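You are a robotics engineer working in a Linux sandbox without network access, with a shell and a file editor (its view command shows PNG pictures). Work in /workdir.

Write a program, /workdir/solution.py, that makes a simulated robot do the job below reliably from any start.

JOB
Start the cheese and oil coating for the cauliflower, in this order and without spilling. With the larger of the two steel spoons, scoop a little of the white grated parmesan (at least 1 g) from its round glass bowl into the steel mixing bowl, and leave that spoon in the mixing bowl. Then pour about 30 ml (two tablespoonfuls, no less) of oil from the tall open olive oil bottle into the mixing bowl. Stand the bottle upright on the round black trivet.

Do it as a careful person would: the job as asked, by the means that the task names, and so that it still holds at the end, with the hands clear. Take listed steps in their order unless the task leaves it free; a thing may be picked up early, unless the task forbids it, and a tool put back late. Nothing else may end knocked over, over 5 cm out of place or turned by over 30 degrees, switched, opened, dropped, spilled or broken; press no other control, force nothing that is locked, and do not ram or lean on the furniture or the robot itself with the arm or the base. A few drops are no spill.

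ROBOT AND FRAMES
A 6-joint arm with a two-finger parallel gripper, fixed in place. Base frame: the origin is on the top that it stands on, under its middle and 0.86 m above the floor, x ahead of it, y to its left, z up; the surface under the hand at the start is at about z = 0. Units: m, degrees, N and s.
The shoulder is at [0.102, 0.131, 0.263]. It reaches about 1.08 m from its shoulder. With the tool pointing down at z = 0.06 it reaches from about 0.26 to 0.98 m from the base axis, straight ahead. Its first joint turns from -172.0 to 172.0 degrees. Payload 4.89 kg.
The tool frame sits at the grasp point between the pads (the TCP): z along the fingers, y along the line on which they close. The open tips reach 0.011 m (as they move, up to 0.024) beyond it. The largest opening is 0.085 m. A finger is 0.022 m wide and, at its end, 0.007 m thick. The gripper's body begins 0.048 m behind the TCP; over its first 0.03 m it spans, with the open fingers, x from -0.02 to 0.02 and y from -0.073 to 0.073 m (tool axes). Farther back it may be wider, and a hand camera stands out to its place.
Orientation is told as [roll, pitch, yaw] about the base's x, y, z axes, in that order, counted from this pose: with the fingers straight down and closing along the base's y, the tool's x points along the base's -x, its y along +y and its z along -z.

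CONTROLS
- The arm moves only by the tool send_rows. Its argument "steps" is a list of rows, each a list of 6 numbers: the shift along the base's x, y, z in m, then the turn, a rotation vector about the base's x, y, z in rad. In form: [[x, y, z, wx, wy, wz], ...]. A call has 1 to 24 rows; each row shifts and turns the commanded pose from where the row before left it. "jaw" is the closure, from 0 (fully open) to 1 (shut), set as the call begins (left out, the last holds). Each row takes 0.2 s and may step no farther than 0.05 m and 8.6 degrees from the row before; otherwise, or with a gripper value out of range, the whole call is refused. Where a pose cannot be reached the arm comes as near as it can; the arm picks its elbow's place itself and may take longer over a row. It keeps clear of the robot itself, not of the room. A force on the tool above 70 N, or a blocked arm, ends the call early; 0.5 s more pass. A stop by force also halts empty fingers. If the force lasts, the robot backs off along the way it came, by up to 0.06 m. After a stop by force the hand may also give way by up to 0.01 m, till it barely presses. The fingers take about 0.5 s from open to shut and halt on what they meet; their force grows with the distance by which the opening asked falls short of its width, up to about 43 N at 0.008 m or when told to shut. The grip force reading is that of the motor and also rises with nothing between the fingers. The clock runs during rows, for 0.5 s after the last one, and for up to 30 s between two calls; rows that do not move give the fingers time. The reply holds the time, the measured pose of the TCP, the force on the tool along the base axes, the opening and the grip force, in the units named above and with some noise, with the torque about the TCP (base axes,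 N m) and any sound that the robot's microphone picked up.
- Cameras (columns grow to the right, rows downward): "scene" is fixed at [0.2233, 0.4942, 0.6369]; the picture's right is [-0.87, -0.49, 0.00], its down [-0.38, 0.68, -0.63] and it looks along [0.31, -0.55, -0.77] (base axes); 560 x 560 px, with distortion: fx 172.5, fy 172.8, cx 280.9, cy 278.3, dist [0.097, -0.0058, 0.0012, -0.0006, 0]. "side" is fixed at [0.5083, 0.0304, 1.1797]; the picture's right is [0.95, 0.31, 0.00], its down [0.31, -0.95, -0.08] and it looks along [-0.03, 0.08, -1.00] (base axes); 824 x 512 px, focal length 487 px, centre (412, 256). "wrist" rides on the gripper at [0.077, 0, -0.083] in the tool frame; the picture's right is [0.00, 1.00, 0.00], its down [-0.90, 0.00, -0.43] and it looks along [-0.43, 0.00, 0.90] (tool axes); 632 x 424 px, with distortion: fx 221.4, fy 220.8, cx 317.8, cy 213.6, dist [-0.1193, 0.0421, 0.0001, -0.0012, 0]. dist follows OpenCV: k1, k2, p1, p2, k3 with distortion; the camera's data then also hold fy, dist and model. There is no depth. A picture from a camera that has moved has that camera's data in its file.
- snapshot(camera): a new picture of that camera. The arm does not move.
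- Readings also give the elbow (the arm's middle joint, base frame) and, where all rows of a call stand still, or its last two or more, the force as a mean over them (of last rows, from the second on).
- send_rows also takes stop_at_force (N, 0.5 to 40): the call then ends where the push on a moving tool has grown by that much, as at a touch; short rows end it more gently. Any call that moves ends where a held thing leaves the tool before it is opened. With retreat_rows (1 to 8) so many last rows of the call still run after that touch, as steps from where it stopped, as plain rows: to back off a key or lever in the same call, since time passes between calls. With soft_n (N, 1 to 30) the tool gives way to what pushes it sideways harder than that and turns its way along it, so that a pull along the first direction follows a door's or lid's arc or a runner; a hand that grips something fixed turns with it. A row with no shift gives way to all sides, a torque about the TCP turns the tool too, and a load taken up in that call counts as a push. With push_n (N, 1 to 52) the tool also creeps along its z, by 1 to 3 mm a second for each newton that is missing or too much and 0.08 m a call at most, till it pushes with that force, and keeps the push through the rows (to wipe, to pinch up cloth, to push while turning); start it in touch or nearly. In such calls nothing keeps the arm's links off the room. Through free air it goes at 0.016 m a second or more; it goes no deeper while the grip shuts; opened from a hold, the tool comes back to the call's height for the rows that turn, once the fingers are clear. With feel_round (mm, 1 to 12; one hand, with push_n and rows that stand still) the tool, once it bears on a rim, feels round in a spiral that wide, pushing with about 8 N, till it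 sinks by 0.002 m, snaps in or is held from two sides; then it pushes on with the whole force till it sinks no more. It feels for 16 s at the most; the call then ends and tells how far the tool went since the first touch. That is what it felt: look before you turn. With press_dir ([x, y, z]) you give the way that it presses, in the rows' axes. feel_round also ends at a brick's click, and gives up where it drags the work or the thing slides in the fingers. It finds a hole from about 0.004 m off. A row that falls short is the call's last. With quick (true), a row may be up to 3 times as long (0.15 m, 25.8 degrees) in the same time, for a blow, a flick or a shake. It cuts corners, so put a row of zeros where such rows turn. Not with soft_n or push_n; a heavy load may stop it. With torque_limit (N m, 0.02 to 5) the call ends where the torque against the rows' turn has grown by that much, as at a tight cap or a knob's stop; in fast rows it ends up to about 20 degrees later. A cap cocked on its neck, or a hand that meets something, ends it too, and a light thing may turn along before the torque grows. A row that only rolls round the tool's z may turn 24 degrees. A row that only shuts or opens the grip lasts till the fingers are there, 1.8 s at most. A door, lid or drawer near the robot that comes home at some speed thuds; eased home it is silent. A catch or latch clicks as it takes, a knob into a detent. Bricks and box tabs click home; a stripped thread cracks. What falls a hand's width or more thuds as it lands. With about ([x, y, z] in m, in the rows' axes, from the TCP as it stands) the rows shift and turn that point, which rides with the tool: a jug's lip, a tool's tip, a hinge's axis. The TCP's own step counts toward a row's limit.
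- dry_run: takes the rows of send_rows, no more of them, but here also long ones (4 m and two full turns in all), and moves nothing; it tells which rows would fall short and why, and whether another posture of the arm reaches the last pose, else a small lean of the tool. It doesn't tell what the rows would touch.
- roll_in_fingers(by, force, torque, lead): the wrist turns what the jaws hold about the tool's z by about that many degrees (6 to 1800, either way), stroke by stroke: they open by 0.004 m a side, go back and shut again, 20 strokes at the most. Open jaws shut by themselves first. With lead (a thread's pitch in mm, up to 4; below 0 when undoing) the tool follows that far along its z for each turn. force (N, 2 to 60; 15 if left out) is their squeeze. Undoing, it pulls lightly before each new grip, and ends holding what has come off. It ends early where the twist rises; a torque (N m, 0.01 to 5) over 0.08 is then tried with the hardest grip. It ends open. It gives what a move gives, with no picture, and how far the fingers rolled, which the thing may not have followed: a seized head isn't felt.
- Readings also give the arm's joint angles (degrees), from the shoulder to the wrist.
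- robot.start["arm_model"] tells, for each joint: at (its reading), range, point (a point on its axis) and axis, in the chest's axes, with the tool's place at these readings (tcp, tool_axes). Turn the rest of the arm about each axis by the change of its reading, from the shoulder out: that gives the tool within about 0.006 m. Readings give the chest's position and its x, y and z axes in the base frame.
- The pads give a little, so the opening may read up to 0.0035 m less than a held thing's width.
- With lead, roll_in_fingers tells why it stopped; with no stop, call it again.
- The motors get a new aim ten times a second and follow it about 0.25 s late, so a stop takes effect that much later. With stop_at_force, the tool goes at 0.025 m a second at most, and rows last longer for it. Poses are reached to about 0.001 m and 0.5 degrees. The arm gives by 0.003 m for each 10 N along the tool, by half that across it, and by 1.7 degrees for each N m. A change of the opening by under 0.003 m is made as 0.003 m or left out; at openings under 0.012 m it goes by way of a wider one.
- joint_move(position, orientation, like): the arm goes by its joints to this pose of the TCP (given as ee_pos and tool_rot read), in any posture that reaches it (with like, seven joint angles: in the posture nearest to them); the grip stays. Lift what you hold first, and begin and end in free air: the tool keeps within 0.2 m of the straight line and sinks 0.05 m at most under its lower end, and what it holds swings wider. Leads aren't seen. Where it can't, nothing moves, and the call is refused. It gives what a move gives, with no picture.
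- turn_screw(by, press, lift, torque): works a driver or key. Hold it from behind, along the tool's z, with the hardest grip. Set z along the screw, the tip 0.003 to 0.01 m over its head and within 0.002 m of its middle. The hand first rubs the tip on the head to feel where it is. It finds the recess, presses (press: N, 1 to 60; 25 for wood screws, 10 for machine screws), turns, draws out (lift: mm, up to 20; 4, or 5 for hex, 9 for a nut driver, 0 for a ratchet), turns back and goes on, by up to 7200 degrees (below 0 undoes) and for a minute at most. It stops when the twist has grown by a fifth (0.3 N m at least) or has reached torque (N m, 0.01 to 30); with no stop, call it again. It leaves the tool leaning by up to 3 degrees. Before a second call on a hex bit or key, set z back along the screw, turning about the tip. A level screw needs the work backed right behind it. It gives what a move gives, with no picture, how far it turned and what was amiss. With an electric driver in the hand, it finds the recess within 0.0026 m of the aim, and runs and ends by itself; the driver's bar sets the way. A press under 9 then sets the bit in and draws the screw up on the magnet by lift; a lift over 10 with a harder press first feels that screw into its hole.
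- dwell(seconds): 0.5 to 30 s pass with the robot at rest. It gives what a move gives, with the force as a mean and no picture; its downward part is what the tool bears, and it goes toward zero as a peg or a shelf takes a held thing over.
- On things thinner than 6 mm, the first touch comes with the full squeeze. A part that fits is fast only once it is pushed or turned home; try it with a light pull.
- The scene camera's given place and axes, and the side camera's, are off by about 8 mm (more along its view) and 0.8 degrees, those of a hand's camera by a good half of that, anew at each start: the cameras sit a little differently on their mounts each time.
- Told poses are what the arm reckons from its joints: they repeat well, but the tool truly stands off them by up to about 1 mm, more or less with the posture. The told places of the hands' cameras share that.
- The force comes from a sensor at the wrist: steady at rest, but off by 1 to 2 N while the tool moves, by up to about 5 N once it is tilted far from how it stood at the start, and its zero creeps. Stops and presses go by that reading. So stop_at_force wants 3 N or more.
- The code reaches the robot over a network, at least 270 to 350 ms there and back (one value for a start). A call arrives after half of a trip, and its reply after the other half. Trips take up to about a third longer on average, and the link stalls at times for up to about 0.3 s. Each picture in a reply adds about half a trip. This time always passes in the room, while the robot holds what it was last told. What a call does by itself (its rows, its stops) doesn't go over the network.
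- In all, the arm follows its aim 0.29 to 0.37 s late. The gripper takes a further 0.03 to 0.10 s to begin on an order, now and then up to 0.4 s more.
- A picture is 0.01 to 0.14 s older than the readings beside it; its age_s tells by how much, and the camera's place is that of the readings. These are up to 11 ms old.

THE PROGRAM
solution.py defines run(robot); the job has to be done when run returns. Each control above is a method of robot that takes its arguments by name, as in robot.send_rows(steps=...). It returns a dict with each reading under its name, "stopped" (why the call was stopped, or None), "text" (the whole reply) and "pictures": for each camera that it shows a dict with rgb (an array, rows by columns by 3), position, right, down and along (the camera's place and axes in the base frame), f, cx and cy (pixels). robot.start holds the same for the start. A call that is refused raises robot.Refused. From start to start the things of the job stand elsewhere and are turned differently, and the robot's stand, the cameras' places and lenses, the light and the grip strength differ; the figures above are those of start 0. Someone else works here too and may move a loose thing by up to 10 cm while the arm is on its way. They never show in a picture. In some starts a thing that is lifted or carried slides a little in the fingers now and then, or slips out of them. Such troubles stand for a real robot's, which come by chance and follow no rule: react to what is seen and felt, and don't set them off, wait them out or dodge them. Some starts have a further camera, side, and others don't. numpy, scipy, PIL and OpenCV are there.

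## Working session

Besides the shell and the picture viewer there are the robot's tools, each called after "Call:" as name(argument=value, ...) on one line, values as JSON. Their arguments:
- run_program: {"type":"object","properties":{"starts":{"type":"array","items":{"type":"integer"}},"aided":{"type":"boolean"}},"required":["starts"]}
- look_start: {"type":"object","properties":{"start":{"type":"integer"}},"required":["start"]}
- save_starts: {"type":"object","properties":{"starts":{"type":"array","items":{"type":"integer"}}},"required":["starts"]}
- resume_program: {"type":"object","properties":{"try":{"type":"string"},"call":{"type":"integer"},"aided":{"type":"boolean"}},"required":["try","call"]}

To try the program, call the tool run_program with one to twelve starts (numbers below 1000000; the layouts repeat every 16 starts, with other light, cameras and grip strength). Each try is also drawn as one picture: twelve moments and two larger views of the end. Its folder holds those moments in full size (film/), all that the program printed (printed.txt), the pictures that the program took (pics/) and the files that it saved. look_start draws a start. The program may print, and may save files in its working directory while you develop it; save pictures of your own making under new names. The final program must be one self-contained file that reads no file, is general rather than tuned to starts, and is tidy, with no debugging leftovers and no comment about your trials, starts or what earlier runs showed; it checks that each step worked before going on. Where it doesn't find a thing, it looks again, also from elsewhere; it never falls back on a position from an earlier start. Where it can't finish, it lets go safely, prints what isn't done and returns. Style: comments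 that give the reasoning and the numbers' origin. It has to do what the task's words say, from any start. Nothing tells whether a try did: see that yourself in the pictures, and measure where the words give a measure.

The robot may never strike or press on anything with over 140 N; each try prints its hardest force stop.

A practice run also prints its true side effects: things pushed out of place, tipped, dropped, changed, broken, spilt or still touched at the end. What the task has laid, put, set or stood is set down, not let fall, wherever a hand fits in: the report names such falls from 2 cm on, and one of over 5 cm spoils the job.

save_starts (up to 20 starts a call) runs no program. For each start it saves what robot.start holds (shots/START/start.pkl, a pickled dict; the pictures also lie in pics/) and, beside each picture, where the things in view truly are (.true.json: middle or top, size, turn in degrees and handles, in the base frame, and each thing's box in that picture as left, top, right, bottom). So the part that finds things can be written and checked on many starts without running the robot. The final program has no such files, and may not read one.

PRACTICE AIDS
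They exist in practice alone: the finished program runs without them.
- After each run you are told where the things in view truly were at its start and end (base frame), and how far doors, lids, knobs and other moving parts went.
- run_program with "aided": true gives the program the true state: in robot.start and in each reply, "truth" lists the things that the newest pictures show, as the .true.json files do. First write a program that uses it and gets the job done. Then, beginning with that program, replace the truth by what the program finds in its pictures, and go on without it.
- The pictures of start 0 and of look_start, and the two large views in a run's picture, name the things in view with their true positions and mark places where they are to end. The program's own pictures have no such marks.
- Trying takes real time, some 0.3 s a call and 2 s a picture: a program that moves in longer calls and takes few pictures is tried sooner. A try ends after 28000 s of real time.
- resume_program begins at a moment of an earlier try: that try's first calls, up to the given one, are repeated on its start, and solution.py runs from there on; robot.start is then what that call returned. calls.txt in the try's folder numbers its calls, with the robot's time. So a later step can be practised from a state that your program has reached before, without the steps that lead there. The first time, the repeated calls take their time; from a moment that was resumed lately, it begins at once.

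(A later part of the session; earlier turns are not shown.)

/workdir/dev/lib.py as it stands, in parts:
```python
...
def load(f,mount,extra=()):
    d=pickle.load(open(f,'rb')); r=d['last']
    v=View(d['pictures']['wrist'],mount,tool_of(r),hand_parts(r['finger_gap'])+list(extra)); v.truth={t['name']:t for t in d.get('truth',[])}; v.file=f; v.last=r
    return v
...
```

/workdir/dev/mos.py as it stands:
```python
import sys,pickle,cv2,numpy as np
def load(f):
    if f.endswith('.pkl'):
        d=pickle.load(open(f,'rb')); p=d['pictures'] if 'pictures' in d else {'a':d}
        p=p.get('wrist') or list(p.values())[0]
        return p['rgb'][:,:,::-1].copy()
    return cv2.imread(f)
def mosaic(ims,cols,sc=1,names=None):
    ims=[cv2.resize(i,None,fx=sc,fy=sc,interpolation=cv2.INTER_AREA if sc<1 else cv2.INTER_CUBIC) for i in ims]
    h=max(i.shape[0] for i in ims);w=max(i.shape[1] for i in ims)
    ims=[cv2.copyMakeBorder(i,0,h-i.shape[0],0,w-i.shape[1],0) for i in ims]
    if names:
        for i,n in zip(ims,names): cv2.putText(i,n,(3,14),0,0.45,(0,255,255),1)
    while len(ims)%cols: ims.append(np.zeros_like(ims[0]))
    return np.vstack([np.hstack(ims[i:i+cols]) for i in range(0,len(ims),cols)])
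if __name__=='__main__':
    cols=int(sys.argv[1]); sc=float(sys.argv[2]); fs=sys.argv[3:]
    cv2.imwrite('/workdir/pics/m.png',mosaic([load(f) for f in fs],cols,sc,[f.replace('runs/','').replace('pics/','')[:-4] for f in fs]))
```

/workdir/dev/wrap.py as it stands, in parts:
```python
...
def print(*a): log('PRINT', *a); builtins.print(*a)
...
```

View /workdir/pics/m.png

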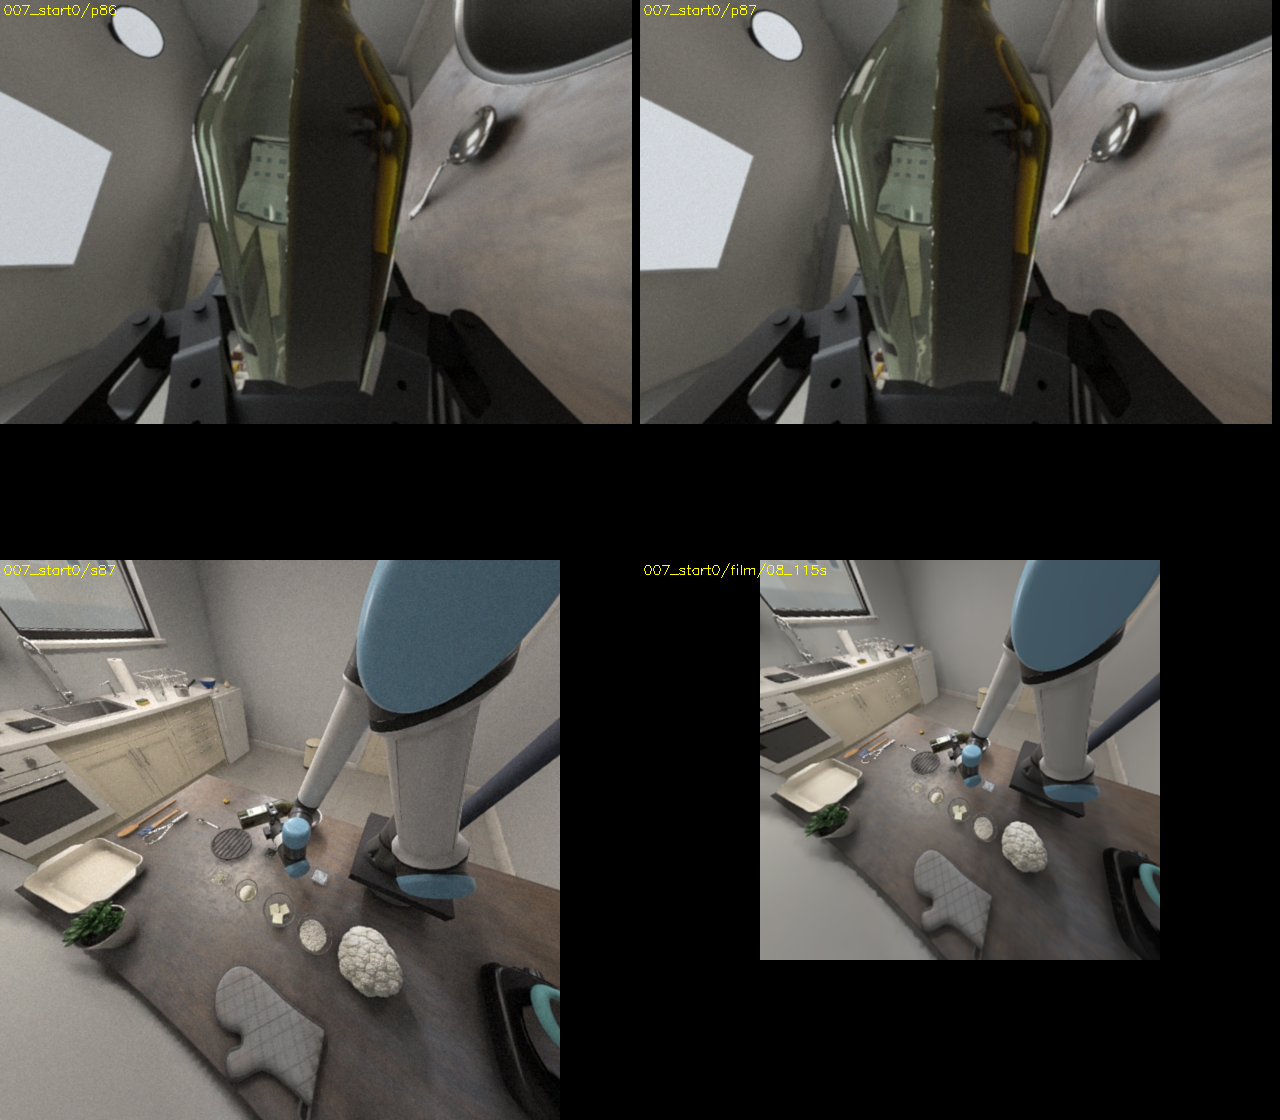

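```bash
cd /workdir; cat dev/t11.py; cat runs/007_start0/printed.txt | head -30; cat runs/010_start0/printed.txt | head; ls runs/010_start0 runs/011_start64; python3 - <<'E'
import pickle
d=pickle.load(open('/workdir/runs/007_start0/u1.pkl','rb'))
print(d.keys())
for t in d.get('truth',[]): print(t)
E
```

```text
from lib import *
for d in DIRS:
    m=mount_of(d); vb=views(d,'bottle',m); vg=views(d,'grasp',m); g=truth(vb)['olive oil bottle']
    T,s=find_bottle(vb,g['centre'],.05); T,gr,li=facing_label(vb,T)
    l,sc=oil_level([(v,T) for v in vb],.09,.195); l2,sc2=oil_level([(v,T) for v in vg],l-.004,l+.004)
    print('%s %.2f %.1f %.1f %s %s  %.1f %.2f | %.1f %.2f'%(d[-3:],s,np.linalg.norm(T[:3,3]-flat(g['centre']))*1000,wrap(azimuth_of(T[:3,0])-g['yaw']+90),np.round(gr,2),np.round(li,2),l*1e3,sc,l2*1e3,sc2),flush=True)
o=Oil(); print(o.volume(.146),o.volume(.147),o.tilt_for(409,120),o.run_out(409,87)[0][::10])
runs/010_start0:
calls.txt
film
film.png
g0.pkl
g1.pkl
g2.pkl
h0.pkl
h00.pkl
h1.pkl
h2.pkl
log.txt
m0.pkl
m1.pkl
m2.pkl
m3.pkl
m4.pkl
pics
printed.txt
solution.py

runs/011_start64:
calls.txt
film
film.png
log.txt
pics
printed.txt
solution.py
dict_keys(['stopped', 'text', 'taken', 'truth', 'pictures', 'T'])
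{'name': 'spoon', 'centre': [0.63, -0.067, 0.009], 'size': [0.189, 0.039, 0.018], 'yaw': -167.0, 'tilt': 0, 'foot_top_z': [0.0, 0.018], 'handles': [[0.656, -0.061, 0.008]]}
{'name': 'parmesan bowl', 'centre': [0.193, 0.34, 0.022], 'size': [0.106, 0.106, 0.044], 'yaw': 0.0, 'tilt': 0, 'foot_top_z': [0.0, 0.044]}
{'name': 'small mixing bowl', 'centre': [0.411, -0.087, 0.039], 'size': [0.161, 0.159, 0.078], 'yaw': -88.0, 'tilt': 0, 'foot_top_z': [0.0, 0.078]}
{'name': 'olive oil bottle', 'centre': [0.521, 0.043, 0.27], 'size': [0.062, 0.062, 0.288], 'yaw': -40.0, 'tilt': 1, 'foot_top_z': [0.125, 0.414]}
{'name': 'trivet', 'centre': [0.65, 0.171, 0.009], 'size': [0.18, 0.18, 0.018], 'yaw': -89.0, 'tilt': 0, 'foot_top_z': [0.0, 0.018]}
{'name': 'seasoning dish', 'centre': [0.468, 0.132, 0.012], 'size': [0.06, 0.06, 0.025], 'yaw': -1.0, 'tilt': 0, 'foot_top_z': [0.0, 0.025]}
{'name': 'glass oil cup', 'centre': [0.451, 0.328, 0.022], 'size': [0.08, 0.08, 0.044], 'yaw': 0.0, 'tilt': 0, 'foot_top_z': [0.0, 0.044]}
{'name': 'garlic dish', 'centre': [0.587, 0.326, 0.012], 'size': [0.06, 0.06, 0.025], 'yaw': -3.0, 'tilt': 0, 'foot_top_z': [0.0, 0.025]}
{'name': 'salt dish', 'centre': [0.24, 0.14, 0.012], 'size': [0.06, 0.06, 0.025], 'yaw': -1.0, 'tilt': 0, 'foot_top_z': [0.0, 0.025]}
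{'name': 'butter pat', 'centre': [0.335, 0.332, 0.016], 'corners': [[0.338, 0.352, 0.013], [0.314, 0.333, 0.017], [0.331, 0.312, 0.019], [0.356, 0.33, 0.012]], 'top_z': 0.027}
{'name': 'butter bowl', 'centre': [0.319, 0.33, 0.021], 'size': [0.108, 0.108, 0.043], 'yaw': 0.0, 'tilt': 0, 'foot_top_z': [0.0, 0.043]}
{'name': 'teaspoon', 'centre': [0.83, 0.125, 0.007], 'size': [0.14, 0.029, 0.014], 'yaw': 4.0, 'tilt': 0, 'foot_top_z': [0.0, 0.014], 'handles': [[0.811, 0.124, 0.007]]}
{'name': 'butter pat', 'centre': [0.307, 0.319, 0.011], 'corners': [[0.305, 0.339, 0.011], [0.285, 0.316, 0.009], [0.309, 0.297, 0.009], [0.326, 0.321, 0.013]], 'top_z': 0.017}
{'name': 'lid', 'centre': [0.86, -0.05, 0.01], 'size': [0.033, 0.033, 0.02], 'yaw': 0.0, 'tilt': 0, 'foot_top_z': [0.0, 0.02]}
{'name': 'butter pat', 'centre': [0.311, 0.354, 0.022], 'corners': [[0.319, 0.373, 0.02], [0.291, 0.362, 0.02], [0.303, 0.335, 0.021], [0.332, 0.347, 0.023]], 'top_z': 0.029}
```

```bash
cd /workdir; for f in t7 t8 t9; do echo "## $f"; cat dev/$f.py; done; grep -h truth -c runs/010_start0/log.txt; cut -c1-200 runs/010_start0/log.txt | tail -30; python3 dev/mos.py 3 0.7 runs/010_start{0,16,32}/h2.pkl runs/010_start{0,16,32}/m2.pkl runs/010_start{0,16,32}/m4.pkl
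```

```text
## t7
from lib import *
ims=[]
for d in [DIRS[0],DIRS[10]]:
    m=mount_of(d); vs=views(d,'survey',m); tr=truth(vs); C=np.array([.6,-.1,0]); step=.0025
    grid=level_grid(C+.009*UP,.845,step)
    im=np.stack([from_above(vs,grid,lambda v,p:read(v.rgb,p)[...,k])[0] for k in (2,1,0)],-1).astype(np.uint8).copy()
    e=from_above(vs,grid,edge_direction)[0]
    h=cv2.cvtColor(np.stack([(np.angle(e)+np.pi)/2/np.pi*179,np.full(e.shape,255),np.abs(e)*255],-1).astype(np.uint8),cv2.COLOR_HSV2BGR)
    for T,s in find_spoon(vs,C,.75):
        px=(placed(T[None],SPOON)[...,0,:2]-grid[0,0,:2])/step; dots(im,px); cv2.putText(im,'%.2f'%s,tuple(px[0,0].astype(int)),0,.4,(0,255,255))
    ims+=[im,h]
show(ims,2,1.1)
## t8
from lib import *
ims=[];acc=[]
U=np.arange(-.05,.05,.00025); Z=np.arange(.31,-.01,-.00025)
for d in DIRS:
    m=mount_of(d); vs=views(d,'level',m)
    if d[-3:] in('110','114'): print({k:(t['centre'],t.get('size')) for k,t in truth(views(d,'survey',m)).items() if t['centre'][2]>.023})
    v=vs[-1]; t=v.truth['olive oil bottle']; c=flat(t['centre']); az=azimuth_of(v.tool[:3,2])
    P=c+U[None,:,None]*heading(az-90)+Z[:,None,None]*UP
    im=read(v.rgb,v.pixels(P)); ims.append(im[:,:,::-1].astype(np.uint8))
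    g=blur(read(v.grey,v.pixels(P)),2); acc.append(np.hypot(*np.gradient(g)))

a=np.mean([np.tanh(x/.02) for x in acc],0); a=cv2.cvtColor((a/a.max()*255).astype(np.uint8),cv2.COLOR_GRAY2BGR)
for z in np.arange(0,.301,.02): cv2.line(a,(0,int((.31-z)/.00025)),(400,int((.31-z)/.00025)),(0,0,120)); cv2.putText(a,'%d'%round(z*1000),(0,int((.31-z)/.00025)),0,.4,(0,255,255))
for s in np.arange(-.04,.041,.01): cv2.line(a,(int((s+.05)/.00025),0),(int((s+.05)/.00025),1280),(0,0,120))
top=mosaic(ims,8,.5)
cv2.imwrite('/workdir/pics/m.png',np.hstack([top[:1280],a[:1280]]))
## t9
from lib import *
ims=[]
for d in DIRS:
    m=mount_of(d); vs=views(d,'survey',m); tr=truth(vs); C=np.array([.6,-.1,0]); out=d[-3:]; t0=time.time()
    g=tr['olive oil bottle']
    for vv,c,h in ((vs,C,.75),(views(d,'bottle',m),g['centre'],.12),(views(d,'level',m),g['centre'],.12)):
        H=find_bottle(vv,c,h); e=[np.linalg.norm(T[:3,3]-flat(g['centre'])) for T,s,_ in H]
        o=[(s,T,a) for (T,s,a),x in zip(H,e) if x>.05]+[(0,np.eye(4),0)]
        out+=' | %5.1f %5.1f %.2f/%.2f (%.2f/%.2f) %.0fs'%(e[0]*1000,wrap(azimuth_of(H[0][0][:3,0])-g['yaw'],90),H[0][1],H[0][2],o[0][0],o[0][2],time.time()-t0)
    print(out,flush=True)
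    if len(ims)<12:
        for tag in ('bottle','level','grasp'):
            v=views(d,tag,m)[-1]; ims.append(dots(bgr(v),v.pixels(bottle_outline(v,poses_of([*flat(g['centre']),g['yaw']])))))
show(ims,3,.9)
0
torque: [0.21, 0.07, -0.09]
finger_gap: 0.0
gripper_force: 34.5
joint angles: [-15.4, 34.7, 0.0, 91.2, 112.7, 97.0, -27.8]
elbow: [0.2949, -0.0571, 0.612]
joints allow a turn about the tool's z of: [200.0, -140.0]
chest position: [0.0, -0.0002, 0.2631]
chest axes: [[1.0, 0.0, 0.0], [0.0, 1.0, 0.0], [0.0, 0.0, 1.0]]
stopped in row 8: the held thing left the tool; the commanded pose is now the measured one
{'name': 'spoon', 'centre': [0.643, -0.062, 0.009], 'size': [0.189, 0.039, 0.018], 'yaw': -168.0, 'tilt': 17, 'foot_top_z': [-0.006, 0.024], 'handles': [[0.669, -0.057, 0.009]]}
rows 13 t 14.9 err [-0.6267 -0.4073  0.227 ] [ 0.06 -0.08 -0.09] q [ 29.2 -22.    0.  135.7 114.7  94.9  79.3] F [-0.2, -0.4, 0.1] gap 0.0 34.8 None 
rows 7 t 17.3 err [-0.4841 -0.0011 -0.1785] [-0.15  0.18  0.11] q [ 58.9   4.4   0.  134.9 124.1 127.5 113.9] F [0.7, 0.3, 3.2] gap 0.0 34.8 None 
{'name': 'spoon', 'centre': [0.643, -0.062, 0.009], 'size': [0.189, 0.039, 0.018], 'yaw': -168.0, 'tilt': 17, 'foot_top_z': [-0.006, 0.024], 'handles': [[0.669, -0.057, 0.009]]}
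rows 6 t 20.0 err [-0.8841 -0.3011 -0.4785] [-0.15  0.18  0.21] q [ 58.9   8.9   0.  136.7 130.4 127.4 113.8] F [-0.4, 0.4, 3.2] gap 0.0 35.1 None 
{'name': 'spoon', 'centre': [0.643, -0.062, 0.009], 'size': [0.189, 0.039, 0.018], 'yaw': -168.0, 'tilt': 17, 'foot_top_z': [-0.006, 0.024], 'handles': [[0.669, -0.057, 0.009]]}
rows 24 t 26.3 err [-0.6078 -0.3485 -0.1292] [-0.01 -0.14 -0.03] q [ 17.9   9.2   0.  152.6 156.2  76.2  67.3] F [0.9, 0.4, -1.0] gap 0.0 34.7 None 
rows 6 t 29.0 err [-1.4646 -0.6523 -0.2292] [-0.01 -0.14 -0.03] q [ 16.8   1.5   0.  151.4 147.1  76.3  66.2] F [0.9, 0.2, -1.8] gap 0.0 34.3 None 
{'name': 'spoon', 'centre': [0.643, -0.062, 0.009], 'size': [0.189, 0.039, 0.018], 'yaw': -168.0, 'tilt': 17, 'foot_top_z': [-0.006, 0.024], 'handles': [[0.669, -0.057, 0.009]]}
rows 7 t 31.8 err [-0.6702 -1.3417 -0.4111] [ 0.06 -0.07 -0.13] q [ 12.6  -6.1   0.  149.2 134.7  74.1  61.5] F [-0.1, -0.7, -1.4] gap 0.0 34.5 None 
rows 24 t 37.6 err [-0.9726 -0.0505 -1.0643] [ 0.35  0.22 -0.04] q [-34.3 -10.2   0.  149.3 124.   79.4  34.8] F [0.9, 0.7, -0.8] gap 0.0 34.2 None 
rows 23 t 43.2 err [ 0.2     0.5993 -0.9111] [0.3  0.1  0.33] q [-54.8   9.    0.  129.8 123.5  79.7  33.5] F [0.7, 0.8, -0.5] gap 0.0 35.0 None 
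rows 5 t 45.6 err [ 0.2     1.0191 -0.4269] [0.1 0.  0.2] q [-51.8   9.7   0.  134.8 136.4  83.8  37.5] F [0.2, 0.5, 0.3] gap 0.0 34.8 None 
rows 12 t 49.0 err [ 0.      1.2454 -0.579 ] [0.1 0.  0. ] q [-41.1   9.    0.  143.1 160.7  99.7  48.2] F [-0.3, -0.4, 0.3] gap 0.0 34.3 None 
rows 6 t 51.6 err [0.4    1.598  0.3721] [ 0.    0.09 -0.04] q [-34.5  14.3   0.  145.9 173.6 108.8  53.3] F [-0.4, -1.2, 1.3] gap 0.0 34.6 None 
{'name': 'spoon', 'centre': [0.643, -0.062, 0.009], 'size': [0.189, 0.039, 0.018], 'yaw': -168.0, 'tilt': 17, 'foot_top_z': [-0.006, 0.024], 'handles': [[0.669, -0.057, 0.009]]}
rows 3 t 54.0 err [0.3    1.698  0.3721] [ 0.    0.09 -0.04] q [-34.5  14.3   0.  145.9 173.6 108.8  53.3] F [-0.3, -1.1, 1.1] gap 0.0258 0.1 None 
{'name': 'spoon', 'centre': [0.643, -0.062, 0.009], 'size': [0.189, 0.039, 0.018], 'yaw': -168.0, 'tilt': 17, 'foot_top_z': [-0.006, 0.024], 'handles': [[0.669, -0.057, 0.009]]}
rows 6 t 56.6 err [ 0.5     1.8614 -0.2531] [ 0.    0.09 -0.04] q [-31.6   3.7   0.  144.7 160.8 109.5  56.3] F [0.3, -0.4, 0.8] gap 0.0258 0.2 None 
rows 7 t 59.0 err [0.4    1.8266 0.3254] [-0.1 -0.   0.1] q [-51.2   5.1   0.  132.8 117.5  74.4  35.9] F [1.1, 0.3, -1.0] gap 0.0851 0.1 None 
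{'name': 'spoon', 'centre': [0.643, -0.062, 0.009], 'size': [0.189, 0.039, 0.018], 'yaw': -168.0, 'tilt': 17, 'foot_top_z': [-0.006, 0.024], 'handles': [[0.669, -0.057, 0.009]]}
```

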